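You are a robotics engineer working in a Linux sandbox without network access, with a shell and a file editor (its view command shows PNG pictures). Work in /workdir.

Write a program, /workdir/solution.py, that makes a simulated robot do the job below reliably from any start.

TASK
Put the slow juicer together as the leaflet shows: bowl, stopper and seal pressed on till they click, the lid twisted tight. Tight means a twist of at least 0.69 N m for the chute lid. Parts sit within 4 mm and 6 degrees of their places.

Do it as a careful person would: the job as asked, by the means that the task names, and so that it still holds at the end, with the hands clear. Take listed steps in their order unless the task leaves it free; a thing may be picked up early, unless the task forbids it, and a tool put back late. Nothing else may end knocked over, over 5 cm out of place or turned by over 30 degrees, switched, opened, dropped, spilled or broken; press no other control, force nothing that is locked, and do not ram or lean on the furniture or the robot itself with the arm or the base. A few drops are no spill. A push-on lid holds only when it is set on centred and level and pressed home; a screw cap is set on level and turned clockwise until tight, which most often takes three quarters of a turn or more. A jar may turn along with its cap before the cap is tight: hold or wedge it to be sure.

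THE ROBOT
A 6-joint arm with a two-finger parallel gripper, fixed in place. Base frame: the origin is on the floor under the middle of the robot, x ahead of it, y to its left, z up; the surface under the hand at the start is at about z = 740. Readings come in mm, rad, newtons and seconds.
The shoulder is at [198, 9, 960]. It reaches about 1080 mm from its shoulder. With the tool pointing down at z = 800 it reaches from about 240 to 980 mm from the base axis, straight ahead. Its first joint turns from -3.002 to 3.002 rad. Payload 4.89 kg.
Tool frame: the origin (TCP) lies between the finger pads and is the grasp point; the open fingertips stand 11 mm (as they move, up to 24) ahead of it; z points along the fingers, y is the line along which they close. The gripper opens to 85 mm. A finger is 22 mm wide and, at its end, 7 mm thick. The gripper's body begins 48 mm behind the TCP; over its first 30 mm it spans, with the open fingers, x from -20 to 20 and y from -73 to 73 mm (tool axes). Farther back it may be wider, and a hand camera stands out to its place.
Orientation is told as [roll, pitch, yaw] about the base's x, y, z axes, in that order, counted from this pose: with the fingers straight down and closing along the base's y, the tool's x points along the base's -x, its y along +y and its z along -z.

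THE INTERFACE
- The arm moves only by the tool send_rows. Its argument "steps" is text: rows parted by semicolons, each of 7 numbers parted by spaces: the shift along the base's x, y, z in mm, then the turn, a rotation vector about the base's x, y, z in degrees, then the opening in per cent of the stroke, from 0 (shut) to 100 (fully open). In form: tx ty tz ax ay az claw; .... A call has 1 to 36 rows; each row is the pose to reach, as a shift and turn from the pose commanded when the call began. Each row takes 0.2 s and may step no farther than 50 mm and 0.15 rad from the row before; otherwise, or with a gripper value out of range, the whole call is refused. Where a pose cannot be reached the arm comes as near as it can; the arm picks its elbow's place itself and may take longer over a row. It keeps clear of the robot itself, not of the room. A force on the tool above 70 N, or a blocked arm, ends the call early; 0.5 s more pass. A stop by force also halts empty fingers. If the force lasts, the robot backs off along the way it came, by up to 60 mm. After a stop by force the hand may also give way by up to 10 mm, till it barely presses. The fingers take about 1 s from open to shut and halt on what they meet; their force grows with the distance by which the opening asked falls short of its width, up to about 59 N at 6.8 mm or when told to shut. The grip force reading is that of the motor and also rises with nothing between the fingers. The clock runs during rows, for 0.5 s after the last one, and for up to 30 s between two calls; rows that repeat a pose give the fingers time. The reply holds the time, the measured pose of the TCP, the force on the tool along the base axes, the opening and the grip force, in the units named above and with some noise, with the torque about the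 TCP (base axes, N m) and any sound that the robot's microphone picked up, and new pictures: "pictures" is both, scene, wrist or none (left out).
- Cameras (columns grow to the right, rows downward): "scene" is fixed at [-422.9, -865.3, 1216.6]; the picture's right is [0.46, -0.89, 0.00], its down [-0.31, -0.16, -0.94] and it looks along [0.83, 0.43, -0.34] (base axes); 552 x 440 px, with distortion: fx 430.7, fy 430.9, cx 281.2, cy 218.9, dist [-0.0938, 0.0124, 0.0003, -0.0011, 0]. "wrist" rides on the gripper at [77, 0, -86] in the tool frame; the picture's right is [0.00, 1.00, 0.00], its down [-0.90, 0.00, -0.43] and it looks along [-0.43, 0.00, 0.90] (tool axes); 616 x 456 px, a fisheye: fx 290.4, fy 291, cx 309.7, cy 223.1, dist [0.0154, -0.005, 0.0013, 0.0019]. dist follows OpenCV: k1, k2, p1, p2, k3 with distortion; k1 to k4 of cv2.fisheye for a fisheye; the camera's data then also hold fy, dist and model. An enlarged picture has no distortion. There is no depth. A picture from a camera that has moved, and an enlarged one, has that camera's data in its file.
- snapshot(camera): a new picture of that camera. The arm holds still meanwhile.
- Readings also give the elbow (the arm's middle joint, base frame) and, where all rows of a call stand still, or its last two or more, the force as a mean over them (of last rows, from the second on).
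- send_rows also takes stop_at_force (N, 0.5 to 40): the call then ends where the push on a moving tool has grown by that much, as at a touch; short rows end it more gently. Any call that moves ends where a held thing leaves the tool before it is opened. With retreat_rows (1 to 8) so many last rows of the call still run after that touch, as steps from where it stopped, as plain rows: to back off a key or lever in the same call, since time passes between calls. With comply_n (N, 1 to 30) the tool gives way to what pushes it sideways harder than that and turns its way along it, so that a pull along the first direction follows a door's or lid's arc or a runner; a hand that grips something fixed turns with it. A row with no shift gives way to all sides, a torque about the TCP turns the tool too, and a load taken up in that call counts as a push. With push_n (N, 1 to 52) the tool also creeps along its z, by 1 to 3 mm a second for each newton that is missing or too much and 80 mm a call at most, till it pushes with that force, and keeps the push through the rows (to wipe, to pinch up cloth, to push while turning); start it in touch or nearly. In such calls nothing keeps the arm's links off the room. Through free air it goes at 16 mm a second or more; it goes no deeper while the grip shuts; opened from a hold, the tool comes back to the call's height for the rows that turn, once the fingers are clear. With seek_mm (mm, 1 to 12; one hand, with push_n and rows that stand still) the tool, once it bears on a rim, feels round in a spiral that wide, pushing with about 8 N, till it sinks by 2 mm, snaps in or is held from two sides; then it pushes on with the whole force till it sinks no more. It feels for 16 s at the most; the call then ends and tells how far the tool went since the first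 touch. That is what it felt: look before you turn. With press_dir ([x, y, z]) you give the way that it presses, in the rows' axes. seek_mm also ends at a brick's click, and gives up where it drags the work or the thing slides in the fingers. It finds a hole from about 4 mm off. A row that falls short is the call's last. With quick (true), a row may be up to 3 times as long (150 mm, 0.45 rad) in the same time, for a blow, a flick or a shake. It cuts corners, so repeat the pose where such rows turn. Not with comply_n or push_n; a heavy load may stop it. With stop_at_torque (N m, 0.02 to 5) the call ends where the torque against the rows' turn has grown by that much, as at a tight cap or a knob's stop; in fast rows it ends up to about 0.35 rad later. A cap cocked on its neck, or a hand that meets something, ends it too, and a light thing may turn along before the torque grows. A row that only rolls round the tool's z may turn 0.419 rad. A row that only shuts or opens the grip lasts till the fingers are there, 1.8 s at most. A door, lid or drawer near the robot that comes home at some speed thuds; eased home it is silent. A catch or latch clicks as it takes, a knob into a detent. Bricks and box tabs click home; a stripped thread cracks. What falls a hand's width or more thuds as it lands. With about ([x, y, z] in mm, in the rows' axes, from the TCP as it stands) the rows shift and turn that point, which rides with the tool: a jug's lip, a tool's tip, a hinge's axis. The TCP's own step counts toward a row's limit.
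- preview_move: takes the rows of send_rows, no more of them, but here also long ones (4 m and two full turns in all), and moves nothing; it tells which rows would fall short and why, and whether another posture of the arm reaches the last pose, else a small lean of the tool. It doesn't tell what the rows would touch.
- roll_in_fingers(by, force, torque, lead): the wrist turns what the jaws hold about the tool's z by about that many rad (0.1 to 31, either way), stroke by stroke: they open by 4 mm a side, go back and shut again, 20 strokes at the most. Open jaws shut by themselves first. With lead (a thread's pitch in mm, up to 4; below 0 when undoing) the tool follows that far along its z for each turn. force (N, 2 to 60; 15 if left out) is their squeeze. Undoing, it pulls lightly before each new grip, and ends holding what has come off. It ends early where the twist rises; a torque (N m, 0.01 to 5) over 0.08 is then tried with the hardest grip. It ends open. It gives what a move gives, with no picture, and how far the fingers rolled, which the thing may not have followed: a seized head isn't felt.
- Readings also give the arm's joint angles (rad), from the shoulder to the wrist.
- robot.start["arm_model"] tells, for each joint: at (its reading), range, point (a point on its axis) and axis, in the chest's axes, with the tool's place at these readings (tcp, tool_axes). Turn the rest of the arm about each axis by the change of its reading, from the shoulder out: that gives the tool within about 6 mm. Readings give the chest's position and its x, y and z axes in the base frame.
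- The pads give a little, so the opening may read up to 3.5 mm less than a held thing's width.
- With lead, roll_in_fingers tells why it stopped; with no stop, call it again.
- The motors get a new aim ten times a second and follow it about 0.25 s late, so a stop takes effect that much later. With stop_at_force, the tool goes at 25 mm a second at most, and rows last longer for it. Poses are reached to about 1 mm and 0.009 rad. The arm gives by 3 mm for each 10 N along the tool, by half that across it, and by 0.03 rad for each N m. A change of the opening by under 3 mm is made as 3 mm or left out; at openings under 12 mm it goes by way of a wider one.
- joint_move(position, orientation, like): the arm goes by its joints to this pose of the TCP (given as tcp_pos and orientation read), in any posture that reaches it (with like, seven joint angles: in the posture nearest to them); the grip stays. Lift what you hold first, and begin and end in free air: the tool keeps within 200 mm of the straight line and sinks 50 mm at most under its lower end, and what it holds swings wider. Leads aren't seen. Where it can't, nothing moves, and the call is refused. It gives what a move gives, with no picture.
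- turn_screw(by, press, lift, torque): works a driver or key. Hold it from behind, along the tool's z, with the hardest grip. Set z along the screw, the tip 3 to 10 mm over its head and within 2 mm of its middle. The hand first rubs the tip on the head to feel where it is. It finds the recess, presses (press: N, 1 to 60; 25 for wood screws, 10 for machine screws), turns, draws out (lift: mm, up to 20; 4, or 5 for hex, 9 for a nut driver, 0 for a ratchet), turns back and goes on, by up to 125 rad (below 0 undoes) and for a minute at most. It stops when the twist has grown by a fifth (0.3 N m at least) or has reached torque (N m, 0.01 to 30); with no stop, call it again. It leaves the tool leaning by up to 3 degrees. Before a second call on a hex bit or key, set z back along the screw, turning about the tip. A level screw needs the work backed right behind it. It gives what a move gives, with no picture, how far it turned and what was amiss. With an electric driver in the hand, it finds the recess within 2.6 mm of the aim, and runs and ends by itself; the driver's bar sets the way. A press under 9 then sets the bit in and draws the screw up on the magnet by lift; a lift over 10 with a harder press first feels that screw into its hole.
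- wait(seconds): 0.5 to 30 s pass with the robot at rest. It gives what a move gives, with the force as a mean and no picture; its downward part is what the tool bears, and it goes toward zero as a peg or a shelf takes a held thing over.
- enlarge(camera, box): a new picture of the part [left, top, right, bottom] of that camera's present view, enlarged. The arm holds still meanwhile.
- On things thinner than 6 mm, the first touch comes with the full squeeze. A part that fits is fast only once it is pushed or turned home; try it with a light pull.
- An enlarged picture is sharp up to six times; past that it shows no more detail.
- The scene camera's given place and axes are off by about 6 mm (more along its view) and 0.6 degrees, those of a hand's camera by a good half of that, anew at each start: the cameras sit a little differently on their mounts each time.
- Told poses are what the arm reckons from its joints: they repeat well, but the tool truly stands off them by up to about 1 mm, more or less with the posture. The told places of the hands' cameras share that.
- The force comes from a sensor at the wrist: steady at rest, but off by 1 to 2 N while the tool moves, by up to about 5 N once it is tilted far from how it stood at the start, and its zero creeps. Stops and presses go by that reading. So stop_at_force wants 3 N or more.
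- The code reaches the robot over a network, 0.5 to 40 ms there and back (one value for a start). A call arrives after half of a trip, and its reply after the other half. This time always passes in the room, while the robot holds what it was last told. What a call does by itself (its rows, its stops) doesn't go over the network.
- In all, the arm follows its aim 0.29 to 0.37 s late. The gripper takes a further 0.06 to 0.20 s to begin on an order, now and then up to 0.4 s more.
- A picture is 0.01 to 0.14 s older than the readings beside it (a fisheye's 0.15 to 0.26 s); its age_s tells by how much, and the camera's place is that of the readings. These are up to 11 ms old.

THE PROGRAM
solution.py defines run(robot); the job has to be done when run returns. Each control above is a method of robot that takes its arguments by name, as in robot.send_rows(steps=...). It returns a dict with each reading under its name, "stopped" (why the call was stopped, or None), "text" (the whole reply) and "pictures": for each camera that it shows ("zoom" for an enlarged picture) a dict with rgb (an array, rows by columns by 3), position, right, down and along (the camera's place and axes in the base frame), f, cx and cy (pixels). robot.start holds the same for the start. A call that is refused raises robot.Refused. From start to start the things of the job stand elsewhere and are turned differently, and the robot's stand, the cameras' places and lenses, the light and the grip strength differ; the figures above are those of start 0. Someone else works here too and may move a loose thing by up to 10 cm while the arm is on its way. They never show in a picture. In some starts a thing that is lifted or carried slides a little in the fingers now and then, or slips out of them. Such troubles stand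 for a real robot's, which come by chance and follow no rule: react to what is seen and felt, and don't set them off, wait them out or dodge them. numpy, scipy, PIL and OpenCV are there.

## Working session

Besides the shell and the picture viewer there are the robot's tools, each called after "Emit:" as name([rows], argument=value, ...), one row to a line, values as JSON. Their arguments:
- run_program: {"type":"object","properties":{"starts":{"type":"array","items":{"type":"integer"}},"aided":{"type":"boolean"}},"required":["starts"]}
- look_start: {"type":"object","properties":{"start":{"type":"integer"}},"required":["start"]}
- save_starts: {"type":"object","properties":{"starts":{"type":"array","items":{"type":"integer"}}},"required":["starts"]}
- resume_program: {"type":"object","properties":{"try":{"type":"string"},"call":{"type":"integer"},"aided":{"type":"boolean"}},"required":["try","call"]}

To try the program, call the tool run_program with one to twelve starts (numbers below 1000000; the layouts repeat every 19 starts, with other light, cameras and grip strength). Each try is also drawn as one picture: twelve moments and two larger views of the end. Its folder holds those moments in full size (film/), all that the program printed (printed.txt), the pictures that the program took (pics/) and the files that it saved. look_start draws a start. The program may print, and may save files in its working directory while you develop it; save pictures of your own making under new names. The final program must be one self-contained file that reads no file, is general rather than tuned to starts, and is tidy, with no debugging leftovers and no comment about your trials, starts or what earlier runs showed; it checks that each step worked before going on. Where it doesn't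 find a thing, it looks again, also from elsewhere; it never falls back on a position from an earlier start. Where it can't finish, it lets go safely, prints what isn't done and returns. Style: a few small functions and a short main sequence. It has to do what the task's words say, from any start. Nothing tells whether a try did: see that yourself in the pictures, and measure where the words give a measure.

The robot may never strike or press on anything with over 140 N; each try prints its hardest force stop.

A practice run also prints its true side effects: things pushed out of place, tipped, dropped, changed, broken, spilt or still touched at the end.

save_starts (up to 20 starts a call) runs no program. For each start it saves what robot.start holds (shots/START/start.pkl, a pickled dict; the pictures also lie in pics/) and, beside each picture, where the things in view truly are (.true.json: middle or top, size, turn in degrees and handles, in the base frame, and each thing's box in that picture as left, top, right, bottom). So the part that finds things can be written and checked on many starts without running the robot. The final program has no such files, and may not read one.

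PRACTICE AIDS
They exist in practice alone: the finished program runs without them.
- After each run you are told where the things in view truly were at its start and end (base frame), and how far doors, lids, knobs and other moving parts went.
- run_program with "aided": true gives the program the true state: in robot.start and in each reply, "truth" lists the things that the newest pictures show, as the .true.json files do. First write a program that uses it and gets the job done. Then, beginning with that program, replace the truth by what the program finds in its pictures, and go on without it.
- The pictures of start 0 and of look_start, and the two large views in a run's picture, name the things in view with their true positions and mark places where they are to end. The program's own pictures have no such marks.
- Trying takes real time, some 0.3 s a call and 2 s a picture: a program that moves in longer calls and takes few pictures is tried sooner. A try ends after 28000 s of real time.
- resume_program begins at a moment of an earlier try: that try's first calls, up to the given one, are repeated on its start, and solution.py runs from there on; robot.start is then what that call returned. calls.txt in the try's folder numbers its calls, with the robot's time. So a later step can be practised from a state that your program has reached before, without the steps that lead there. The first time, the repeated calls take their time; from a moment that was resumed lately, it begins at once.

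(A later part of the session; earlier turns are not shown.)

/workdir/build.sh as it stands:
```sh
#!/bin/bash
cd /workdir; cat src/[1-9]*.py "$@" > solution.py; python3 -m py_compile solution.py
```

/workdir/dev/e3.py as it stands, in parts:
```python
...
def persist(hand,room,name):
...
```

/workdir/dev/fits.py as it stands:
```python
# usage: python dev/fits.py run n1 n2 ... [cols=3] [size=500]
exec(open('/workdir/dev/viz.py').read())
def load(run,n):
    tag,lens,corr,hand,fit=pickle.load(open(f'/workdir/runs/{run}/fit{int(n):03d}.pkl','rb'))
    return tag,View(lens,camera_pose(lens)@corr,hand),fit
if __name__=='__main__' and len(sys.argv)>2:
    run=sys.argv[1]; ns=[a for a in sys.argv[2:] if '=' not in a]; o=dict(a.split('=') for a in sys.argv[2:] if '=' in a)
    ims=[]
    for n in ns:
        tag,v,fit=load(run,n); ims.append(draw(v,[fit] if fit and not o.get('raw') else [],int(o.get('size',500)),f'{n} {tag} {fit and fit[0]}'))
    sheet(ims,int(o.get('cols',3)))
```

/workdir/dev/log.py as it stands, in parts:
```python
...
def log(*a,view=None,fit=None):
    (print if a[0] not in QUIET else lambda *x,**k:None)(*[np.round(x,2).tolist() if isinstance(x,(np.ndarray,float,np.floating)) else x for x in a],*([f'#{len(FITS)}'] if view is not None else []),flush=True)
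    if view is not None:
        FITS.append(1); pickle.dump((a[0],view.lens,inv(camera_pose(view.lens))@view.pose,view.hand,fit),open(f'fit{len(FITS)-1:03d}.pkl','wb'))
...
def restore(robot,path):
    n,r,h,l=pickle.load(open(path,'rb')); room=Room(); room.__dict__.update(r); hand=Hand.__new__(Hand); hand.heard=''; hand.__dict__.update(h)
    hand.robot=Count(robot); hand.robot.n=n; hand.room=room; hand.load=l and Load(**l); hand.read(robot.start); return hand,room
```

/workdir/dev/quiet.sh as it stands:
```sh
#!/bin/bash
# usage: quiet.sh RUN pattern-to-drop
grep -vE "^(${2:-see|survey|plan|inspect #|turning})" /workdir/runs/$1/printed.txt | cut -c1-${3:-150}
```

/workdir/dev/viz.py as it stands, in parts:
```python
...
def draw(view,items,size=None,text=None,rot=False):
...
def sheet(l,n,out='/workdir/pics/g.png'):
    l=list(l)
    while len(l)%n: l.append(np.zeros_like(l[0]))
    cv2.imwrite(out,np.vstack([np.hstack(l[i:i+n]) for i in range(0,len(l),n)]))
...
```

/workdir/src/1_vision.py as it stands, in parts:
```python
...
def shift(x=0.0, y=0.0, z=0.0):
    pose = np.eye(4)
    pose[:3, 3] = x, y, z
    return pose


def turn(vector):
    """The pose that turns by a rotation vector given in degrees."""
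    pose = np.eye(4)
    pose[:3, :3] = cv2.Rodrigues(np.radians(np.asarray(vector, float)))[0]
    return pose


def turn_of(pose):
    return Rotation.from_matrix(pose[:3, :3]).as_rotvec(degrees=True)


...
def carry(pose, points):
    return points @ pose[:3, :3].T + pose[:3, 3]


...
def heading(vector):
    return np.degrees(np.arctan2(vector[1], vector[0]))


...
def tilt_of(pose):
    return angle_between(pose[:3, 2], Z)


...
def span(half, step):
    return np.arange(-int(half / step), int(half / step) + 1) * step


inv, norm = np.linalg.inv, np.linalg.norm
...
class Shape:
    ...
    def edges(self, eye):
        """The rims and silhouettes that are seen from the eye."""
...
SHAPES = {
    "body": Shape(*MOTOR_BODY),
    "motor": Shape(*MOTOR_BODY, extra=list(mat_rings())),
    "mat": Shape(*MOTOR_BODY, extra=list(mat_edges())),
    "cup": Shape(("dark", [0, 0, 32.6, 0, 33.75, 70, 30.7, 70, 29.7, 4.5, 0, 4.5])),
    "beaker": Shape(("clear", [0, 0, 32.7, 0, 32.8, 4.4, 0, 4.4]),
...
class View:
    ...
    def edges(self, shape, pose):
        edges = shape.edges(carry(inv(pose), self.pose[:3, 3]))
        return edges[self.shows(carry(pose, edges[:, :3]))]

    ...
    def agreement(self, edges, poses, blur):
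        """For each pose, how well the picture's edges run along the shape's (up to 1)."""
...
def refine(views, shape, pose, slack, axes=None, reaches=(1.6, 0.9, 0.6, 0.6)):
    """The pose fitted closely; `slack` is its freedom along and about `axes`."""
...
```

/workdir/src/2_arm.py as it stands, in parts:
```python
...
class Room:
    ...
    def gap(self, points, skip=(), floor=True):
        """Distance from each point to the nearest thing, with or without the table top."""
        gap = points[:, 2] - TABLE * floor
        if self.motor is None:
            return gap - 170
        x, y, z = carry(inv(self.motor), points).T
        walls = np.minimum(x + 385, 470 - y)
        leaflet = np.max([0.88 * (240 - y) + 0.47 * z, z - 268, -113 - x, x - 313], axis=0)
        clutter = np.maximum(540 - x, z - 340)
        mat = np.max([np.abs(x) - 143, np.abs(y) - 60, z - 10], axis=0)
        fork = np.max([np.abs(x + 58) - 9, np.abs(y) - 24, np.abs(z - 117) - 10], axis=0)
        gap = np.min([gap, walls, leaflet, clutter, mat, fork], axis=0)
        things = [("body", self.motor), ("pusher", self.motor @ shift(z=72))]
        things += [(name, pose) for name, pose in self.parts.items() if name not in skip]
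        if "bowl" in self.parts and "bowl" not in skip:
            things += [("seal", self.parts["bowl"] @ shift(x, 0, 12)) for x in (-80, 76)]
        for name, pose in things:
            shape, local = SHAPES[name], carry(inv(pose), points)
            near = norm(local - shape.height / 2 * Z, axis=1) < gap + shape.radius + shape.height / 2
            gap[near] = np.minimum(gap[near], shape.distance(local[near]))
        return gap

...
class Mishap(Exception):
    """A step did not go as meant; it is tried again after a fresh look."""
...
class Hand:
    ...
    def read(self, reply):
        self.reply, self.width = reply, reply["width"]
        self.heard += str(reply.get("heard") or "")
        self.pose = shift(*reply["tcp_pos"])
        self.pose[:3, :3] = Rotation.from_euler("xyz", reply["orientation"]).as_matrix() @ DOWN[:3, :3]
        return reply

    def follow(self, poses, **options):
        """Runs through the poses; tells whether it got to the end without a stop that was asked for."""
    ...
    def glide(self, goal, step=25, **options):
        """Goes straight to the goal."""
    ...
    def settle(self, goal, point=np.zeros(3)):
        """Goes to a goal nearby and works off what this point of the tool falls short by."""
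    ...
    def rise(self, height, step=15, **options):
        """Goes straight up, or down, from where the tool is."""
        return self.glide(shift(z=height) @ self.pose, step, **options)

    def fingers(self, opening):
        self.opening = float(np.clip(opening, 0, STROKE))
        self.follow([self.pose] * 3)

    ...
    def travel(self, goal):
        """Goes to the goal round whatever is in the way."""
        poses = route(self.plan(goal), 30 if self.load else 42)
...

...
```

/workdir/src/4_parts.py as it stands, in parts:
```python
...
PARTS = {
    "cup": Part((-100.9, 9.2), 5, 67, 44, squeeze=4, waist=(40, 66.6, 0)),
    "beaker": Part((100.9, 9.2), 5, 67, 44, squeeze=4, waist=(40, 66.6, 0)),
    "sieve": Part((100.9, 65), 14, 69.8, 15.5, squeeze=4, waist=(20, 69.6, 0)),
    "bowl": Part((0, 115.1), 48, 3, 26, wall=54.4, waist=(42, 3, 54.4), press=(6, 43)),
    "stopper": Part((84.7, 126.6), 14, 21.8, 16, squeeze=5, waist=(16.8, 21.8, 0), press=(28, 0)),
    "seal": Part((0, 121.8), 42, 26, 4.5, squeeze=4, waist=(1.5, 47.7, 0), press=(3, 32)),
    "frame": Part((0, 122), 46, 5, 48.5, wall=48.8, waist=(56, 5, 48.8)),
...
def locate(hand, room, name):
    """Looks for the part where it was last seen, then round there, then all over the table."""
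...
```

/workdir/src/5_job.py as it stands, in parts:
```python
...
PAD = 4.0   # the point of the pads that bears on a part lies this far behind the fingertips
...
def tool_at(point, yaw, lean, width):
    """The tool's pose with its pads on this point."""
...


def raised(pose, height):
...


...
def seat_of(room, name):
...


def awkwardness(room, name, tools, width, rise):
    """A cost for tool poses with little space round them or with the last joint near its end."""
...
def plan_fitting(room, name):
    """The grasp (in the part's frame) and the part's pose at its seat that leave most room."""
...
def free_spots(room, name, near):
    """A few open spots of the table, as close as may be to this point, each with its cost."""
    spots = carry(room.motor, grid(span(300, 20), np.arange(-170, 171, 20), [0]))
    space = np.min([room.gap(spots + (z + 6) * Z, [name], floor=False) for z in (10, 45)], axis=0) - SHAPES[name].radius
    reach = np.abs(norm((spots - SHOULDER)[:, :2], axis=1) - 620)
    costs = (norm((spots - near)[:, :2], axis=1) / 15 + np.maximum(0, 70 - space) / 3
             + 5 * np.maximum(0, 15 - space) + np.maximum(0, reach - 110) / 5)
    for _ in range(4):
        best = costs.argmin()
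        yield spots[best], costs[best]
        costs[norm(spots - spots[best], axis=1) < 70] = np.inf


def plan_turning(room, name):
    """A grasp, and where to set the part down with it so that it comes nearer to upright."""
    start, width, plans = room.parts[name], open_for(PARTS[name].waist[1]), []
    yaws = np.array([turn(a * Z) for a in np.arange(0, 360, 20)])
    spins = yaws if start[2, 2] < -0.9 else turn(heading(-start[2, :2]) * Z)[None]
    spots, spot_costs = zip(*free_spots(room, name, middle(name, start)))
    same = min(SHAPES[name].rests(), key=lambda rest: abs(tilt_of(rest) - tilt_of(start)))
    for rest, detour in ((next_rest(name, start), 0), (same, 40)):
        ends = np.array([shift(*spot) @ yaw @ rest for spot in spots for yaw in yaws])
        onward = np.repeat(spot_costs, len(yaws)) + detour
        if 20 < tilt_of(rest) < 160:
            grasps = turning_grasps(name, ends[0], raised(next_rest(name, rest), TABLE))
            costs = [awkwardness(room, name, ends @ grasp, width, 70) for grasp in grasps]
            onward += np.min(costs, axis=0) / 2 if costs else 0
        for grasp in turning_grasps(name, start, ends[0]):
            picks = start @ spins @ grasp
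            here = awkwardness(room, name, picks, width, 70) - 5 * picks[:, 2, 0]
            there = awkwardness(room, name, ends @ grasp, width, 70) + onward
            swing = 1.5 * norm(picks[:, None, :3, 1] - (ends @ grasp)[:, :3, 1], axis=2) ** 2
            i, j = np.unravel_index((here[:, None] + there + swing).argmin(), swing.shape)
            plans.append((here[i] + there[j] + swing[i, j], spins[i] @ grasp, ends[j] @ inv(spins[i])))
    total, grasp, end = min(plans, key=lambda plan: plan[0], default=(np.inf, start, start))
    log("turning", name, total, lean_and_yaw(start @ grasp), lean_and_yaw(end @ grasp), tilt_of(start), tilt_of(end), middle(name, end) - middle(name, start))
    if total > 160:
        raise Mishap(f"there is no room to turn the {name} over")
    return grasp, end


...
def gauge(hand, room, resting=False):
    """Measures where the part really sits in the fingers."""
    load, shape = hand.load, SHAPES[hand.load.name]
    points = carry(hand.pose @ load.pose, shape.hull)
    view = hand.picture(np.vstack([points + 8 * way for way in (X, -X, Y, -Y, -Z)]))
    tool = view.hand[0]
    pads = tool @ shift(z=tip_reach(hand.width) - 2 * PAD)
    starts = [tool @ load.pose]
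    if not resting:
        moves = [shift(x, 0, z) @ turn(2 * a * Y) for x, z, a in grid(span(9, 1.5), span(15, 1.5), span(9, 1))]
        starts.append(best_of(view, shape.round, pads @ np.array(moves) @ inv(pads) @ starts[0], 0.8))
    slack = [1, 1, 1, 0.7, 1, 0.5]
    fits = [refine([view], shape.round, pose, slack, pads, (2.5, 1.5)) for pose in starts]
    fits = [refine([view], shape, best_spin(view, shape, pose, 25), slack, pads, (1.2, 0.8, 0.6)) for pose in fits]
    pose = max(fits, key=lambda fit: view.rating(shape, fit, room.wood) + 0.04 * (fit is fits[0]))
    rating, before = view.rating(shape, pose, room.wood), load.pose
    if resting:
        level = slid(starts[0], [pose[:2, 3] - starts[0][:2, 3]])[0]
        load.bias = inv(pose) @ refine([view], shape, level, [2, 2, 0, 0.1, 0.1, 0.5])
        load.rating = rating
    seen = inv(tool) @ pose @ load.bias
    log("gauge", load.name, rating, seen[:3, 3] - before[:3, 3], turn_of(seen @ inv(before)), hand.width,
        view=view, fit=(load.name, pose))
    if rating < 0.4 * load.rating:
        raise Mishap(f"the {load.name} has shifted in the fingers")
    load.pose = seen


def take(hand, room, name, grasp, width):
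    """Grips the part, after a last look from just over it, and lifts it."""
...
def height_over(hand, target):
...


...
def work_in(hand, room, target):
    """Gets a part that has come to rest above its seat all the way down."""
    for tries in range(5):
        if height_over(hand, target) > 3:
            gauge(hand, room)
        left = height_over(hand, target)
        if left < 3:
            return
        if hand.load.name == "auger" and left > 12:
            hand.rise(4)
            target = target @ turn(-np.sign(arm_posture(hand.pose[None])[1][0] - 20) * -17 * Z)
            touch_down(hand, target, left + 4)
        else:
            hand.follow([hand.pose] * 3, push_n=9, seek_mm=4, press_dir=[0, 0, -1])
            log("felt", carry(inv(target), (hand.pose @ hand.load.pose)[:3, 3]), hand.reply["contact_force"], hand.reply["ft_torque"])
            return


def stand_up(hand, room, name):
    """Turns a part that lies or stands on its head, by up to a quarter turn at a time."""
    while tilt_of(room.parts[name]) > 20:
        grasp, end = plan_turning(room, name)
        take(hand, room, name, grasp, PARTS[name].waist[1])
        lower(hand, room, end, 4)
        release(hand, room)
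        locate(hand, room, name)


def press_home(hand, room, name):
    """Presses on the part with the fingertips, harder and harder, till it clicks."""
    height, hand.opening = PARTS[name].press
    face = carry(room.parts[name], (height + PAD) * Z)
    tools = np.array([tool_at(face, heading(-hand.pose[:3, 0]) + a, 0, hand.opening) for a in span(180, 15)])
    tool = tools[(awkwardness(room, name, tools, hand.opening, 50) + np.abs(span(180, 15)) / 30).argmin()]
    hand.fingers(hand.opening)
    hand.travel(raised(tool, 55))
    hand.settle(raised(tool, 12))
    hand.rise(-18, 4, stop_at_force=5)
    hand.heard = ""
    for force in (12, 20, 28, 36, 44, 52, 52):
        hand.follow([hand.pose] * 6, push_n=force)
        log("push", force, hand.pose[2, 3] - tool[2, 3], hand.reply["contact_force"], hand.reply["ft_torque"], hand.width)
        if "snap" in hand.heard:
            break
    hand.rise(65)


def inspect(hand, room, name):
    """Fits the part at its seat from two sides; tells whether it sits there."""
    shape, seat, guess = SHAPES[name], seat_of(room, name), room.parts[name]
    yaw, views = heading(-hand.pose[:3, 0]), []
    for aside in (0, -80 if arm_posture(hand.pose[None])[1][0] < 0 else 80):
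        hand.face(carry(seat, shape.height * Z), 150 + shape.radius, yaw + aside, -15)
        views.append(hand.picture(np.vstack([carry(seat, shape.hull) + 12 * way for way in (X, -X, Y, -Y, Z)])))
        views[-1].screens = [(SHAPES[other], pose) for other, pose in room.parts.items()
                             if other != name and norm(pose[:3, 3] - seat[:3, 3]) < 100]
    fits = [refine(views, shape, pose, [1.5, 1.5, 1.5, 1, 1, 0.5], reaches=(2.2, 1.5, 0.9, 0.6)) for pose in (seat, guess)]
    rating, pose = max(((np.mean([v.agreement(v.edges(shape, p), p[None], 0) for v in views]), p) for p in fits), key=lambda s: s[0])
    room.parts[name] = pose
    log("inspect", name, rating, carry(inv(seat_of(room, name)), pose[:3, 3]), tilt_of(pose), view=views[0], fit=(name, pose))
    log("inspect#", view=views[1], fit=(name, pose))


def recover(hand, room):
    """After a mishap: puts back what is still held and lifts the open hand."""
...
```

```bash
cd /workdir; python3 - <<'E'
p='src/5_job.py'; s=open(p).read()
s=s.replace("(same, 40))","(same, 70))").replace("onward += np.min(costs, axis=0) / 2 if costs else 0","onward += np.minimum(60, np.min(costs, axis=0)) if costs else 0")
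s=s.replace('''    while tilt_of(room.parts[name]) > 20:
        grasp, end''','''    for _ in range(4):
        if tilt_of(room.parts[name]) < 40:
            return
        grasp, end''')
s=s.replace('''        locate(hand, room, name)


def press_home''','''        locate(hand, room, name)
    raise Mishap(f"the {name} does not stand up")


def press_home''')
open(p,'w').write(s)
E
./build.sh dev/log.py dev/e3.py
```

```text
(no output)
```

Emit:
run_program(starts=[0,1])

```text
start 0: the program crashed; ended at 0 s after 0 calls; force stops 0; side effects: none; picture: runs/036_start0/film.png
truly, at the start (base frame, mm): 
truly, at the end (base frame, mm): 
tight -26.31 [227.1, -512.2, 1172.3] [403.21, -541.23, 1106.34]
Traceback (most recent call last):
  File "solution.py", line 1230, in run
    find_juicer(hand,room); survey(hand,room); print(room.motor[:3,3],heading(room.motor[:3,0]),sorted(set(PARTS)-set(room.parts))); save(hand,room,'survey')
    ~~~~~~~~~~~^^^^^^^^^^^
  File "solution.py", line 726, in find_juicer
    room.motor = fit_motor(hand.look(carry(rough, 60 * Z), 190, 400), rough)
                           ~~~~~~~~~^^^^^^^^^^^^^^^^^^^^^^^^^^^^^^^^
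  File "solution.py", line 675, in look
    self.face(centre, distance, yaw, pitch)
    ~~~~~~~~~^^^^^^^^^^^^^^^^^^^^^^^^^^^^^^
  File "solution.py", line 672, in face
    self.travel(tools[cost.argmin()])
    ~~~~~~~~~~~^^^^^^^^^^^^^^^^^^^^^^
  File "solution.py", line 640, in travel
    poses = route(self.plan(goal), 30 if self.load else 42)
                  ~~~~~~~~~^^^^^^
  File "solution.py", line 635, in plan
    raise Mishap("there is no clear way")
<run_path>.Mishap: there is no clear way

start 1: the program crashed; ended at 0 s after 0 calls; force stops 0; side effects: none; picture: runs/036_start1/film.png
truly, at the start (base frame, mm): 
truly, at the end (base frame, mm): 
tight -37.0 [442.2, -158.1, 1096.1] [569.1, -471.85, 1106.03]
Traceback (most recent call last):
  File "solution.py", line 1230, in run
    find_juicer(hand,room); survey(hand,room); print(room.motor[:3,3],heading(room.motor[:3,0]),sorted(set(PARTS)-set(room.parts))); save(hand,room,'survey')
    ~~~~~~~~~~~^^^^^^^^^^^
  File "solution.py", line 726, in find_juicer
    room.motor = fit_motor(hand.look(carry(rough, 60 * Z), 190, 400), rough)
                           ~~~~~~~~~^^^^^^^^^^^^^^^^^^^^^^^^^^^^^^^^
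  File "solution.py", line 675, in look
    self.face(centre, distance, yaw, pitch)
    ~~~~~~~~~^^^^^^^^^^^^^^^^^^^^^^^^^^^^^^
  File "solution.py", line 672, in face
    self.travel(tools[cost.argmin()])
    ~~~~~~~~~~~^^^^^^^^^^^^^^^^^^^^^^
  File "solution.py", line 640, in travel
    poses = route(self.plan(goal), 30 if self.load else 42)
                  ~~~~~~~~~^^^^^^
  File "solution.py", line 635, in plan
    raise Mishap("there is no clear way")
<run_path>.Mishap: there is no clear way
```

```bash
cd /workdir; sed -i 's/return gap - 170/return gap - 125/' src/2_arm.py; ./build.sh dev/log.py dev/e3.py
```

```text
(no output)
```

Emit:
run_program(starts=[0,1])

```text
start 0: the program crashed; ended at 593 s after 327 calls; force stops 0; side effects: none; picture: runs/037_start0/film.png
truly, at the start (base frame, mm): 
truly, at the end (base frame, mm): juice beaker middle [325.0, -579.0, 784.0], turned -5.0 degrees; pulp cup middle [466.0, -438.0, 784.0], turned -166.0 degrees; froth sieve middle [325.0, -580.0, 819.0], turned -155.0 degrees; wiper frame middle [202.0, -729.0, 770.0], turned -153.0 degrees; strainer basket middle [341.0, -801.0, 776.0], turned -149.0 degrees; auger middle [452.0, -304.0, 770.0], turned 48.0 degrees; hopper middle [540.0, -577.0, 762.0], turned -82.0 degrees; pusher middle [404.0, -681.0, 785.0], turned 146.0 degrees; juicer bowl middle [395.0, -510.0, 881.0], turned -135.0 degrees; spout stopper middle [336.0, -570.0, 881.0], turned -145.0 degrees; shaft seal middle [345.0, -372.0, 747.0], turned 0.0 degrees; chute lid middle [718.0, -476.0, 789.0], turned 110.0 degrees; juicer motor middle [396.0, -509.0, 821.0], turned -135.0 degrees
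, 1.2] True
resting stopper [0.89, 0.89, 0.22, 0.18, 0.17, 0.16, 0.14, 0.09] [204.85, -486.37, 754.0] 0.0 #40
gauge stopper 0.42 [-0.32, 0.18, -0.0] [-0.0, 0.0, -0.0] 20.7 #44
gauge stopper 0.45 [2.01, 1.01, -0.79] [-0.11, 4.65, 0.0] 20.7 #45
gauge stopper 0.48 [-1.9, -0.57, 1.53] [0.05, -2.35, 0.01] 21.7 #46
lowered [0.76, 0.16, 9.72] [2.4, -2.2, -2.3] True
gauge stopper 0.56 [0.05, 0.06, -0.46] [-0.15, -1.2, 0.01] 21.7 #47
   ! 209 send_rows 401.8  {'the tool went since the first touch': [0.7, -0.7, -0.6]}
felt [1.41, 0.54, 1.17] [-4.4, -6.0, 8.2] [-0.18, 0.19, -0.02]
   ! 220 send_rows 420.4  {'heard': 'snap'}
inspect stopper 0.76 [0.38, 0.65, 0.62] 0.36 #48
== checkpoint stopper call 226 t 429.7
gauge seal 0.14 [-1.14, 0.5, 0.0] [0.0, 0.01, -0.0] 22.4 #52
gauge seal 0.02 [-0.65, 0.56, -0.33] [-0.05, 2.33, 0.0] 22.0 #53
MISHAP the seal has shifted in the fingers
resting seal [0.88, 0.88, 0.31, 0.3, 0.27, 0.2, 0.16, 0.13] [337.52, -374.28, 746.95] 0.0 #54
gauge seal 0.19 [-0.42, -0.49, -0.0] [-0.0, 0.0, -0.0] 20.7 #58
   ! 265 send_rows 489.2 stopped in row 7: the held thing left the tool 
MISHAP the seal has left the fingers
resting seal [0.87, 0.87, 0.32, 0.3, 0.29, 0.19, 0.12, 0.04] [339.3, -374.78, 746.95] 0.0 #59
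gauge seal 0.24 [-0.16, 1.67, 0.01] [-0.0, -0.0, 0.0] 22.4 #63
gauge seal 0.02 [1.31, -0.19, -1.82] [0.19, 0.41, 0.01] 21.3 #64
MISHAP the seal has shifted in the fingers
resting seal [0.86, 0.86, 0.32, 0.3, 0.26, 0.26, 0.19, 0.16] [340.14, -373.05, 746.95] 0.0 #65
   ! 301 send_rows 550.0 stopped in row 3: the held thing left the tool 
gauge seal 0.33 [-0.38, 0.73, 0.01] [-0.01, -0.01, 0.0] 22.8 #69
gauge seal 0.03 [0.38, 1.24, -1.9] [0.07, 0.4, 0.0] 22.4 #70
MISHAP the seal has shifted in the fingers
resting seal [0.86, 0.86, 0.33, 0.32, 0.29, 0.25, 0.2, 0.13] [339.62, -373.24, 746.95] 0.0 #71
gauge seal 0.25 [-0.35, 1.05, -0.0] [-0.0, -0.02, 0.0] 22.8 #75
gauge seal 0.02 [0.67, 0.99, -0.62] [-0.19, 2.57, -0.0] 22.4 #76
MISHAP the seal has shifted in the fingers
Traceback (most recent call last):
  File "solution.py", line 1231, in run
    for name in PARTS: persist(hand,room,name)
                       ~~~~~~~^^^^^^^^^^^^^^^^
  File "solution.py", line 1227, in persist
    raise Mishap('gave up')
<run_path>.Mishap: gave up

start 1: the program crashed; ended at 568 s after 296 calls; force stops 0; side effects: sj seal on the floor; picture: runs/037_start1/film.png
truly, at the start (base frame, mm): 
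truly, at the end (base frame, mm): juice beaker middle [466.0, -509.0, 784.0], turned 138.0 degrees; pulp cup middle [608.0, -368.0, 784.0], turned -155.0 degrees; froth sieve middle [465.0, -508.0, 819.0], turned 132.0 degrees; wiper frame middle [308.0, -618.0, 770.0], turned -150.0 degrees; strainer basket middle [423.0, -715.0, 776.0], turned 174.0 degrees; auger middle [457.0, -209.0, 770.0], turned 61.0 degrees; hopper middle [744.0, -467.0, 762.0], turned -134.0 degrees; pusher middle [581.0, -634.0, 785.0], turned 59.0 degrees; juicer bowl middle [527.0, -448.0, 886.0], turned -135.0 degrees; spout stopper middle [469.0, -508.0, 877.0], turned -167.0 degrees; chute lid middle [918.0, -435.0, 789.0], turned 52.0 degrees; juicer motor middle [537.0, -439.0, 821.0], turned -135.0 degrees; leaflet middle [706.0, -749.0, 873.0], turned -135.0 degrees; scrap tray middle [219.0, -792.0, 752.0], turned -135.0 degrees
d_rows 455.2  {'heard': 'snap'}
inspect stopper 0.12 [14.77, -3.57, -16.5] 0.74 #55
== checkpoint stopper call 238 t 464.6
gauge seal 0.2 [-1.35, 0.22, -0.0] [0.0, 0.01, -0.0] 22.0 #59
gauge seal 0.44 [-1.5, 0.16, 5.46] [0.34, -1.05, 0.0] 22.3 #60
   ! 249 send_rows 486.2  {'heard': 'thud, thud, thud, thud'}
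gauge seal -0.0 [0.81, 0.49, -2.1] [-0.28, 2.29, 0.0] 21.5 #61
MISHAP the seal has shifted in the fingers
resting seal [0.02, 0.02, 0.02, 0.01, 0.01, 0.01, 0.01, 0.01] [390.74, -271.47, 746.95] 0.0 #62
wide seal 0.27 [463.61, -202.46, 746.95] 180.0 #64
wide seal 0.25 [464.53, -201.1, 746.95] 0.0 #65
wide seal 0.08 [320.88, -603.4, 746.95] 180.0 #66
wide seal 0.06 [287.82, -638.69, 746.95] 0.0 #67
wide seal 0.29 [421.88, -699.07, 746.95] 0.0 #68
wide seal 0.25 [421.02, -696.26, 746.95] 180.0 #69
wide seal 0.27 [776.03, -660.53, 746.95] 0.0 #70
wide seal 0.25 [784.22, -562.75, 746.95] 180.0 #71
wide seal 0.41 [961.3, -463.42, 746.95] 180.0 #72
resting seal [0.12, 0.12, 0.12, 0.11, 0.11, 0.11, 0.11, 0.11] [927.83, -466.64, 746.95] 180.0 #73
wide seal 0.34 [887.9, -436.57, 746.95] 180.0 #75
resting seal [0.14, 0.13, 0.1, 0.07, 0.07, 0.07, 0.06, 0.02] [885.16, -458.4, 746.95] 180.0 #76
wide seal 0.52 [447.74, -212.57, 746.95] 0.0 #78
resting seal [0.06, 0.05, 0.05, 0.05, 0.05, 0.05, 0.04, 0.01] [451.98, -203.22, 746.95] 180.0 #79
wide seal 0.46 [452.29, -211.33, 746.95] 180.0 #81
resting seal [0.07, 0.07, 0.05, 0.05, 0.04, 0.03, 0.03, 0.01] [460.77, -211.34, 746.95] 180.0 #82
wide seal 0.35 [460.34, -497.7, 746.95] 180.0 #84
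resting seal [0.29, 0.28, 0.25, 0.24, 0.17, 0.17, 0.17, 0.15] [461.63, -498.13, 746.95] 180.0 #85
wide seal 0.33 [459.42, -502.45, 746.95] 0.0 #87
resting seal [0.24, 0.24, 0.24, 0.23, 0.18, 0.16, 0.16, 0.16] [451.71, -512.63, 746.95] 180.0 #88
MISHAP the seal is not found
Traceback (most recent call last):
  File "solution.py", line 1231, in run
    for name in PARTS: persist(hand,room,name)
                       ~~~~~~~^^^^^^^^^^^^^^^^
  File "solution.py", line 1221, in persist
    if k or name not in room.parts: locate(hand,room,name)
                                    ~~~~~~^^^^^^^^^^^^^^^^
  File "solution.py", line 883, in locate
    raise Mishap(f"the {name} is not found")
<run_path>.Mishap: the seal is not found
```

```bash
cd /workdir; dev/quiet.sh 037_start1 "wide|resting seal|Trace|  File|   [ a-z]  " 130 | sed -n '14,34p'; python - <<'E'
exec(open('dev/fits.py').read().split("if __name__")[0])
ims=[]
for run,n in [('037_start0',51),('037_start0',52),('037_start0',53),('037_start0',69),('037_start0',70),('037_start1',59),('037_start1',60),('037_start1',24),('037_start1',25),('037_start1',26)]:
    tag,v,fit=load(run,n); ims.append(draw(v,[fit],360,f'{run[-1]}:{n} {tag} {fit[0]}'))
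sheet(ims,5)
E
```

```text
gauge beaker 0.73 [0.03, 0.01, -0.03] [0.01, 0.02, -0.0] 66.7 #17
lowered [-0.39, 0.16, -0.34] [0.2, -0.3, 0.3] True
inspect beaker 0.79 [-0.85, -0.3, -0.63] 0.12 #18
== checkpoint beaker call 93 t 197.6
gauge sieve 0.86 [0.14, 0.42, 0.0] [-0.31, 0.01, 0.0] 68.4 #22
gauge sieve 0.87 [0.01, -0.01, 0.01] [-0.0, 0.02, 0.0] 68.4 #23
gauge sieve 0.84 [-0.03, -0.0, 0.0] [-0.0, -0.01, 0.0] 68.4 #24
lowered [0.31, -0.34, -0.01] [0.6, -0.7, 1.1] True
inspect sieve 0.9 [0.2, -0.75, -0.73] 0.31 #25
== checkpoint sieve call 117 t 233.0
gauge bowl 0.51 [0.76, 0.22, -0.0] [-0.11, 0.16, 0.67] 4.1 #29
gauge bowl 0.46 [0.18, 0.21, -0.14] [-0.1, 0.12, 0.41] 4.1 #30
gauge bowl 0.66 [-0.21, -0.17, 0.33] [0.12, -0.09, 1.45] 4.1 #31
lowered [-0.61, 1.23, 6.93] [2.5, -2.6, -1.2] True
gauge bowl 0.68 [0.18, -0.05, 0.05] [0.06, 0.09, 0.14] 4.1 #32
   ! 141 send_rows 276.3 stopped in row 3: it sank and bears again, or is held from two sides {'the tool went since the first touc
felt [-0.1, 0.77, 2.1] [-1.2, 0.7, 2.1] [-0.04, -0.07, -0.03]
   ! 151 send_rows 297.3  {'heard': 'snap'}
   ! 152 send_rows 298.5 stopped in row 4: the held thing left the tool {'heard': 'pop'}
inspect bowl 0.75 [0.12, 0.56, 1.1] 0.71 #33
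== checkpoint bowl call 158 t 307.5
```

View /workdir/pics/g.png

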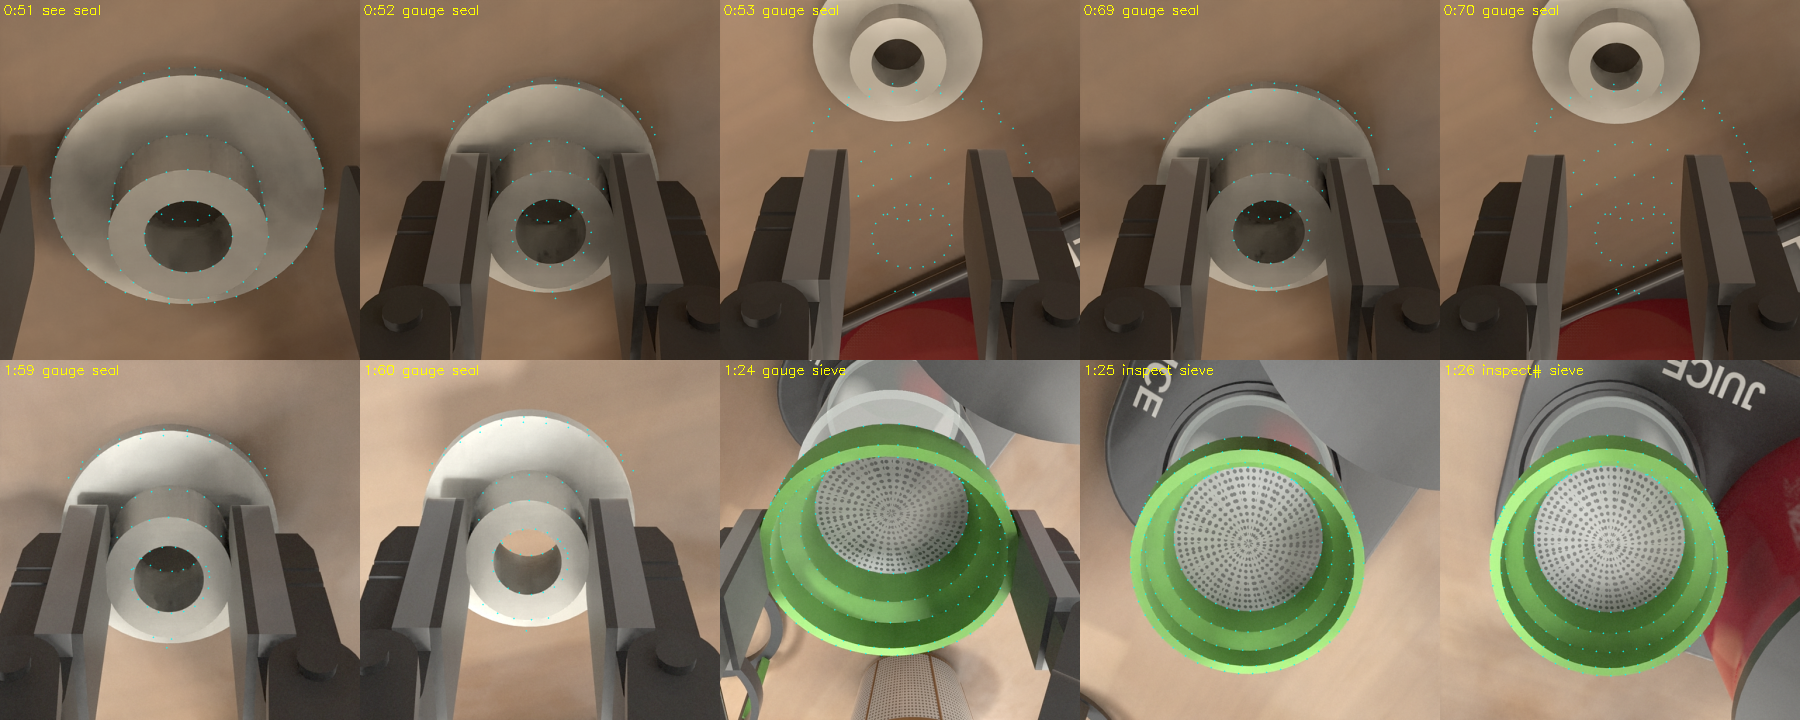

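```bash
cd /workdir; cat > dev/e4.py <<'E'
def run(robot):
    hand,room=restore(robot,'/workdir/runs/037_start0/ck_stopper.pkl'); name='seal'
    for sq in (6,8,10,6,8,10,4):
        PARTS[name].squeeze=sq; print('squeeze',sq)
        try:
            grasp,seat=plan_fitting(room,name); take(hand,room,name,grasp,PARTS[name].width)
            p=hand.pose.copy(); hand.glide(shift(60,0,0)@p); hand.glide(p); gauge(hand,room); print(hand.reply['finger_force'])
        except Mishap as e: print('MISHAP',e)
        recover(hand,room); locate(hand,room,name)
QUIET={'see','plan','resting','resting#'}
E
./build.sh dev/log.py dev/e4.py
```

```text
(no output)
```

Emit:
resume_program(try="037_start0", call=226)

```text
start 0: the program ran to its end; ended at 682 s after 152 calls; force stops 0; side effects: none; picture: runs/038_start0/film.png
truly, at the start (base frame, mm): 
truly, at the end (base frame, mm): juice beaker middle [325.0, -579.0, 784.0], turned -5.0 degrees; pulp cup middle [466.0, -438.0, 784.0], turned -166.0 degrees; froth sieve middle [325.0, -580.0, 819.0], turned -155.0 degrees; wiper frame middle [202.0, -729.0, 770.0], turned -153.0 degrees; strainer basket middle [341.0, -801.0, 776.0], turned -149.0 degrees; auger middle [452.0, -304.0, 770.0], turned 48.0 degrees; hopper middle [540.0, -577.0, 762.0], turned -82.0 degrees; pusher middle [404.0, -681.0, 785.0], turned 146.0 degrees; juicer bowl middle [395.0, -510.0, 881.0], turned -135.0 degrees; spout stopper middle [336.0, -570.0, 881.0], turned -145.0 degrees; shaft seal middle [334.0, -369.0, 747.0], turned 0.0 degrees; chute lid middle [718.0, -476.0, 789.0], turned 110.0 degrees; juicer motor middle [396.0, -509.0, 821.0], turned -135.0 degrees
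squeeze 6
grip seal 20.3 1.0 [0.0, -0.2, 0.2]
gauge seal 0.12 [-1.23, 0.55, -0.01] [-0.0, -0.0, 0.0] 20.3 #2
gauge seal 0.33 [-4.14, 1.14, 5.33] [0.31, -3.17, -0.02] 20.3 #3
gauge seal 0.31 [0.84, -0.15, -0.96] [0.53, 0.97, 0.04] 20.3 #4
1.3
squeeze 8
grip seal 18.1 2.7 [-0.2, -0.5, 0.4]
gauge seal 0.13 [-1.18, -0.98, -0.01] [-0.0, -0.0, -0.0] 18.1 #9
gauge seal 0.15 [-0.03, 0.05, 0.15] [-0.17, 0.41, 0.0] 18.1 #10
gauge seal 0.13 [-0.03, -0.06, -0.17] [-0.08, -0.14, 0.0] 18.1 #11
2.3
squeeze 10
grip seal 18.1 7.3 [-0.2, -0.4, 0.7]
gauge seal 0.12 [-0.56, -1.51, -0.0] [-0.0, -0.01, -0.0] 18.1 #16
gauge seal 0.16 [0.94, -0.41, -1.21] [0.32, -0.44, 0.01] 17.7 #17
gauge seal 0.16 [0.58, -0.1, -0.95] [0.52, 0.35, 0.01] 17.7 #18
7.2
squeeze 6
grip seal 20.3 2.9 [-0.4, -0.6, 0.1]
gauge seal 0.18 [-0.04, -0.74, 0.0] [0.0, 0.01, -0.0] 20.3 #23
   ! 309 send_rows 565.0 stopped in row 8: the held thing left the tool 
MISHAP the seal has left the fingers
squeeze 8
grip seal 18.4 2.4 [-0.6, -0.4, 0.7]
gauge seal 0.17 [-0.57, -1.65, 0.0] [-0.0, -0.0, 0.0] 18.4 #28
gauge seal 0.17 [-0.6, -0.02, 0.25] [0.24, -0.5, -0.0] 18.4 #29
gauge seal 0.19 [0.17, -0.12, -0.16] [-0.12, -0.43, 0.0] 18.4 #30
2.2
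squeeze 10
grip seal 18.1 10.7 [-0.4, -0.3, 3.1]
gauge seal 0.17 [-0.4, 1.28, -0.01] [-0.0, -0.01, 0.0] 18.1 #35
gauge seal 0.16 [-0.15, 0.09, -0.38] [0.09, -1.14, -0.0] 17.7 #36
gauge seal 0.19 [-0.1, 0.02, 0.3] [0.16, 0.41, 0.0] 17.7 #37
11.4
squeeze 4
   ! 367 send_rows 664.4 stopped in row 3: the held thing left the tool 
grip seal 23.2 1.4 [-0.3, -0.8, -0.4]
gauge seal 0.28 [-0.97, 1.0, -0.0] [-0.0, -0.01, 0.0] 23.2 #42
gauge seal 0.05 [12.18, 0.64, 11.44] [-0.16, 12.83, 0.01] 22.4 #43
MISHAP the seal has shifted in the fingers
```

```bash
cd /workdir
python - <<'E'
exec(open('dev/fits.py').read().split("if __name__")[0])
ims=[]
for n0,n in ((15,16),(34,35)):
  tag,v,fit=load('038_start0',n); tool=v.hand[0]; p=load('038_start0',n0)[2][1]; p[:3,3]+=tool[:3,1]*(tool[:3,1]@(tool[:3,3]-p[:3,3]))
  for sx,sy in ((1,.7),(1.1,.7)):
    S=tool@np.diag([sx,sy,1,1])@inv(tool); q=refine([v],SHAPES['seal'],S@p,[1,1,1,.7,1,.5],tool,(2.5,1.5,.8))
    ims.append(draw(v,[('seal',q)],450,f'{sx} {v.agreement(v.edges(SHAPES["seal"],q),q[None],0)[0]:.2f} {np.round(q[:3,3]-p[:3,3],1)}'))
sheet(ims,4)
E
```

```text
(no output)
```

View /workdir/pics/g.png

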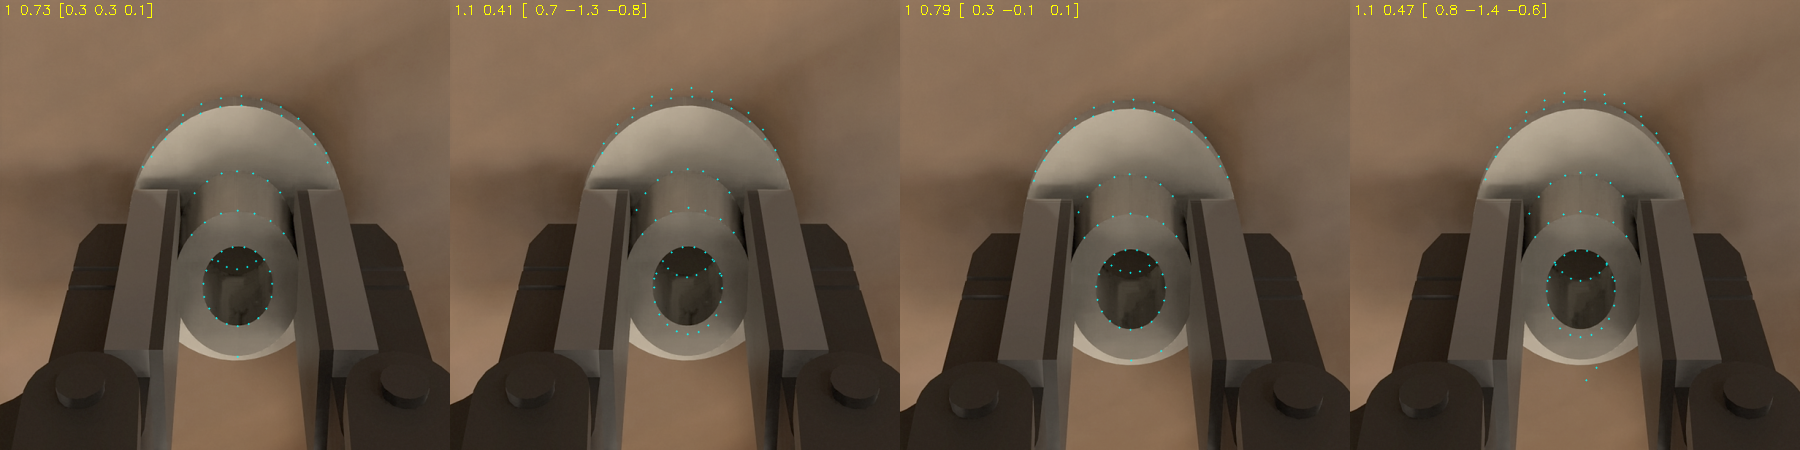

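```bash
cd /workdir; python3 - <<'E'
p='src/5_job.py'; s=open(p).read()
s=s.replace('''    starts = [tool @ load.pose]
''','''    squash = np.diag([1, min(1, hand.width / PARTS["seal"].width) if load.name == "seal" else 1, 1, 1])
    starts = [tool @ squash @ load.pose]
''')
s=s.replace('''    seen = inv(tool) @ pose @ load.bias
''','''    seen = inv(tool) @ pose @ load.bias @ inv(load.pose) @ inv(squash) @ load.pose
    seen[:3, :3] = turn(turn_of(seen))[:3, :3]
''')
s=s.replace('''        left = height_over(hand, target)
        if left < 3:''','''        left = height_over(hand, target)
        if left < (37 if hand.load.name == "seal" else 3):''')
a=s.index('def press_home('); b=s.index('def inspect(')
s=s[:a]+'''def press_home(hand, room, name):
    """Presses on the part with the fingertips, harder and harder, till it clicks and stays."""
    height, hand.opening = PARTS[name].press
    face = carry(seat_of(room, name), (height + PAD) * Z)
    tools = np.array([tool_at(face, heading(-hand.pose[:3, 0]) + a, 0, hand.opening) for a in span(180, 15)])
    tool = tools[(awkwardness(room, name, tools, hand.opening, 50) + np.abs(span(180, 15)) / 30).argmin()]
    hand.fingers(hand.opening)
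    hand.travel(raised(tool, 55))
    for _ in range(3):
        hand.settle(raised(tool, 55))
        hand.rise(-60, 5, stop_at_force=5)
        hand.heard = ""
        for force in (12, 20, 28, 36, 44, 52, 52):
            hand.follow([hand.pose] * 6, push_n=force)
            log("push", force, hand.pose[2, 3] - tool[2, 3], hand.reply["contact_force"], hand.reply["ft_torque"], hand.width, hand.reply["finger_force"])
            if "snap" in hand.heard:
                break
        hand.rise(65)
        if hand.heard.rfind("snap") > hand.heard.rfind("pop"):
            return
    raise Mishap(f"the {name} does not click")


'''+s[b:]
open(p,'w').write(s)
p='src/4_parts.py'; s=open(p).read()
s=s.replace('42, 26, 4.5, squeeze=4,','42, 25.9, 4.2, squeeze=10,')
open(p,'w').write(s)
E
cat > dev/e4.py <<'E'
def run(robot):
    hand,room=restore(robot,'/workdir/runs/037_start0/ck_stopper.pkl')
    for name in list(PARTS)[5:]: persist(hand,room,name)
QUIET={'see','plan','resting#','inspect#'}
E
./build.sh dev/log.py dev/e3.py dev/e4.py
```

```text
(no output)
```

Emit:
resume_program(try="037_start0", call=226)

```text
start 0: the program ran to its end; ended at 844 s after 216 calls; force stops 0; side effects: none; picture: runs/039_start0/film.png
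truly, at the start (base frame, mm): 
truly, at the end (base frame, mm): juice beaker middle [325.0, -579.0, 784.0], turned -5.0 degrees; pulp cup middle [466.0, -438.0, 784.0], turned -166.0 degrees; froth sieve middle [325.0, -580.0, 819.0], turned -155.0 degrees; wiper frame middle [396.0, -512.0, 896.0], turned -138.0 degrees; strainer basket middle [395.0, -516.0, 903.0], turned -140.0 degrees; auger middle [396.0, -533.0, 916.0], turned 19.0 degrees; hopper middle [396.0, -510.0, 1007.0], turned 177.0 degrees; pusher middle [396.0, -509.0, 996.0], turned 42.0 degrees; juicer bowl middle [395.0, -510.0, 882.0], turned -135.0 degrees; spout stopper middle [336.0, -570.0, 883.0], turned -145.0 degrees; shaft seal middle [396.0, -510.0, 870.0], turned -2.0 degrees; chute lid middle [396.0, -510.0, 948.0], turned 10.0 degrees; juicer motor middle [396.0, -509.0, 821.0], turned -135.0 degrees
5 #36
gauge lid 0.64 [0.09, -0.04, -0.06] [0.02, 0.05, 0.0] 43.5 #37
gauge lid 0.55 [0.3, -0.12, -0.18] [0.04, 0.21, 0.0] 43.5 #38
lowered [0.22, 0.61, 14.95] [-0.1, -0.5, -1.3] True
gauge lid 0.54 [-1.01, 0.04, 0.23] [-0.02, -0.74, 0.0] 43.5 #39
   ! 367 send_rows 671.4 stopped in row 3: it sank and bears again, or is held from two sides {'the tool went since the first touch': [-0.9, 1.2, -9.3]}
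felt [0.26, 1.98, 4.23] [-0.3, -0.7, 0.3] [0.11, -0.06, -0.01]
inspect lid 0.66 [-0.14, 0.06, 4.3] 0.13 #40
== checkpoint lid_on call 374 t 682.2
== checkpoint lid_over call 379 t 692.6
   ! 380 roll_in_fingers 698.9 it has come off its thread and is still held {'heard': 'pop, pop', 'fingers rolled': 1.379, 'strokes': 2}
t: 698.9
tcp_pos: [396.4, -508.8, 990.6]
orientation: [-0.002, 0.002, -2.696]
contact_force: [0.1, -1.6, 0.0]
ft_torque: [0.02, -0.07, -0.49]
width: 42.4
finger_force: 51.8
joint angles: [-1.208, 0.304, 0.0, 1.613, 1.915, 1.569, 1.487]
elbow: [110.9, -116.1, 1366.0]
chest position: [0.0, -0.1, 960.0]
chest axes: [[1.0, 0.0, 0.0], [0.0, 1.0, 0.0001], [0.0, -0.0001, 1.0]]
heard: pop, pop
fingers rolled: 1.379
strokes: 2
stopped: it has come off its thread and is still held
   ! 381 send_rows 700.7  {'heard': 'snap'}
inspect lid 0.51 [0.85, 1.35, 3.58] 0.65 #42
== checkpoint lid call 387 t 710.4
grip hopper 3.2 53.9 [-0.1, -0.5, -0.3]
gauge hopper 0.78 [0.89, -0.79, -0.0] [0.03, -0.06, 0.0] 3.2 #46
gauge hopper 0.82 [0.0, -0.02, 0.07] [0.05, 0.03, 0.16] 3.2 #47
gauge hopper 0.81 [0.02, -0.15, 0.16] [0.22, 0.04, 0.16] 3.2 #48
lowered [0.42, 0.53, 6.5] [-0.2, -1.3, 0.0] True
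gauge hopper 0.83 [-0.05, 0.52, -0.64] [-0.78, 0.06, 0.18] 3.2 #49
   ! 406 send_rows 761.3  {'the tool went since the first touch': [-4.0, 0.0, -0.5]}
felt [3.8, 2.53, 7.05] [3.0, -5.9, 7.5] [-0.08, -0.23, -0.25]
inspect hopper 0.4 [1.85, 0.28, 1.87] 2.19 #50
== checkpoint hopper call 413 t 773.3
grip pusher 27.6 57.9 [-0.1, -1.0, -0.2]
gauge pusher 0.65 [0.19, -0.29, -0.03] [0.06, 0.01, -0.01] 27.6 #54
gauge pusher 0.75 [-0.51, 0.23, -0.05] [-0.2, -0.49, 0.01] 27.6 #55
gauge pusher 0.58 [0.16, -0.19, -0.47] [0.21, -0.01, -0.02] 27.6 #56
lowered [-0.31, 0.2, 7.55] [0.3, -0.4, 0.6] True
gauge pusher 0.36 [0.2, 0.16, -0.05] [-0.14, 0.16, 0.01] 27.6 #57
   ! 435 send_rows 833.4  {'the tool went since the first touch': [-0.3, 1.1, -0.1]}
felt [0.88, -0.21, 7.38] [-2.2, -0.7, 8.1] [0.01, 0.0, -0.02]
inspect pusher 0.85 [-0.07, -0.77, 6.8] 0.24 #58
== checkpoint pusher call 442 t 844.5
```

```bash
cd /workdir; dev/quiet.sh 039_start0 "grip" 140 | head -42; python dev/fits.py 039_start0 27 28 29 30 31 40 cols=6 size=300
```

```text
gauge seal 0.31 [-0.0, 0.51, 0.0] [-0.01, -0.0, 0.11] 18.1 #2
gauge seal 0.58 [-0.19, 0.06, 0.56] [0.2, 0.55, 0.03] 18.1 #3
gauge seal 0.75 [-0.02, -0.02, 0.06] [0.23, 0.13, -0.0] 18.1 #4
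lowered [0.07, -0.16, 33.59] [0.0, -0.5, -0.4] True
gauge seal 0.81 [0.57, -0.25, -1.39] [0.08, 0.13, -0.07] 24.3 #5
push 12 1.95 [-0.3, 1.7, 11.9] [0.11, 0.02, -0.01] 31.9 0.4
push 20 1.55 [-1.1, 3.9, 20.3] [0.15, 0.04, -0.01] 32.5 2.5
   ! 254 send_rows 474.3  {'heard': 'snap'}
push 28 0.85 [-1.7, 6.4, 27.6] [0.29, -0.02, -0.01] 32.5 3.7
inspect seal 0.74 [0.15, 0.09, 0.04] 0.17 #6
== checkpoint seal call 260 t 483.7
gauge frame 0.51 [0.76, 0.1, 0.0] [0.13, -0.08, -0.01] 6.5 #10
gauge frame 0.48 [0.15, -1.31, 0.99] [1.38, -0.02, 0.11] 6.5 #11
gauge frame 0.73 [0.04, -0.49, 0.47] [0.5, 0.01, 0.13] 6.5 #12
lowered [0.23, 0.69, 0.29] [0.1, -0.8, 1.1] True
inspect frame 0.82 [0.09, 0.85, 0.85] 0.13 #13
== checkpoint frame call 283 t 525.7
gauge basket 0.69 [-0.18, -0.79, 0.0] [0.06, -0.04, -0.0] 4.0 #17
gauge basket 0.7 [-0.0, -0.02, 0.05] [0.04, -0.0, -0.02] 4.0 #18
gauge basket 0.68 [-0.07, -0.01, -0.02] [-0.0, -0.05, -0.02] 4.0 #19
lowered [0.07, -0.09, 0.14] [0.0, -0.7, 0.6] True
inspect basket 0.75 [-0.06, 0.63, 0.09] 0.51 #20
== checkpoint basket call 305 t 567.1
gauge auger 0.35 [-1.53, -0.22, -0.0] [-0.0, 0.02, 0.0] 14.1 #24
gauge auger 0.34 [0.76, 0.23, -1.33] [-0.23, 1.84, -0.0] 14.1 #25
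gauge auger 0.38 [0.45, -0.43, -14.62] [-0.21, -9.02, -0.04] 14.1 #26
lowered [0.41, 0.43, 35.56] [-0.5, -1.0, 0.7] True
gauge auger 0.31 [-0.14, -0.18, 0.46] [-0.45, 1.42, -0.07] 14.1 #27
lowered [0.26, 0.21, 36.72] [-0.3, -0.4, 0.1] True
gauge auger 0.36 [-0.1, -0.11, 0.22] [-1.25, 1.22, -0.13] 14.1 #28
lowered [0.17, -0.19, 34.47] [-0.6, -0.7, 0.2] True
gauge auger 0.26 [-0.48, -0.27, 0.28] [-0.62, -8.74, -0.15] 14.1 #29
lowered [0.26, 0.99, 36.21] [0.1, -0.8, 0.3] True
gauge auger 0.32 [0.25, 0.11, -0.72] [-0.56, -4.59, -0.2] 14.1 #30
lowered [-0.07, 0.79, 36.01] [-0.3, -0.7, 0.6] True
gauge auger 0.27 [-0.52, 0.3, -1.86] [-0.91, -0.54, -0.28] 14.1 #31
lowered [-0.65, -0.12, 39.11] [0.0, -0.4, 0.3] True
inspect auger 0.14 [-0.69, 1.2, 40.18] 2.3 #32
== checkpoint auger call 351 t 638.3
gauge lid 0.63 [-0.28, 0.08, -0.0] [-0.01, -0.23, 0.01] 43.5 #36
gauge lid 0.64 [0.09, -0.04, -0.06] [0.02, 0.05, 0.0] 43.5 #37
gauge lid 0.55 [0.3, -0.12, -0.18] [0.04, 0.21, 0.0] 43.5 #38
```

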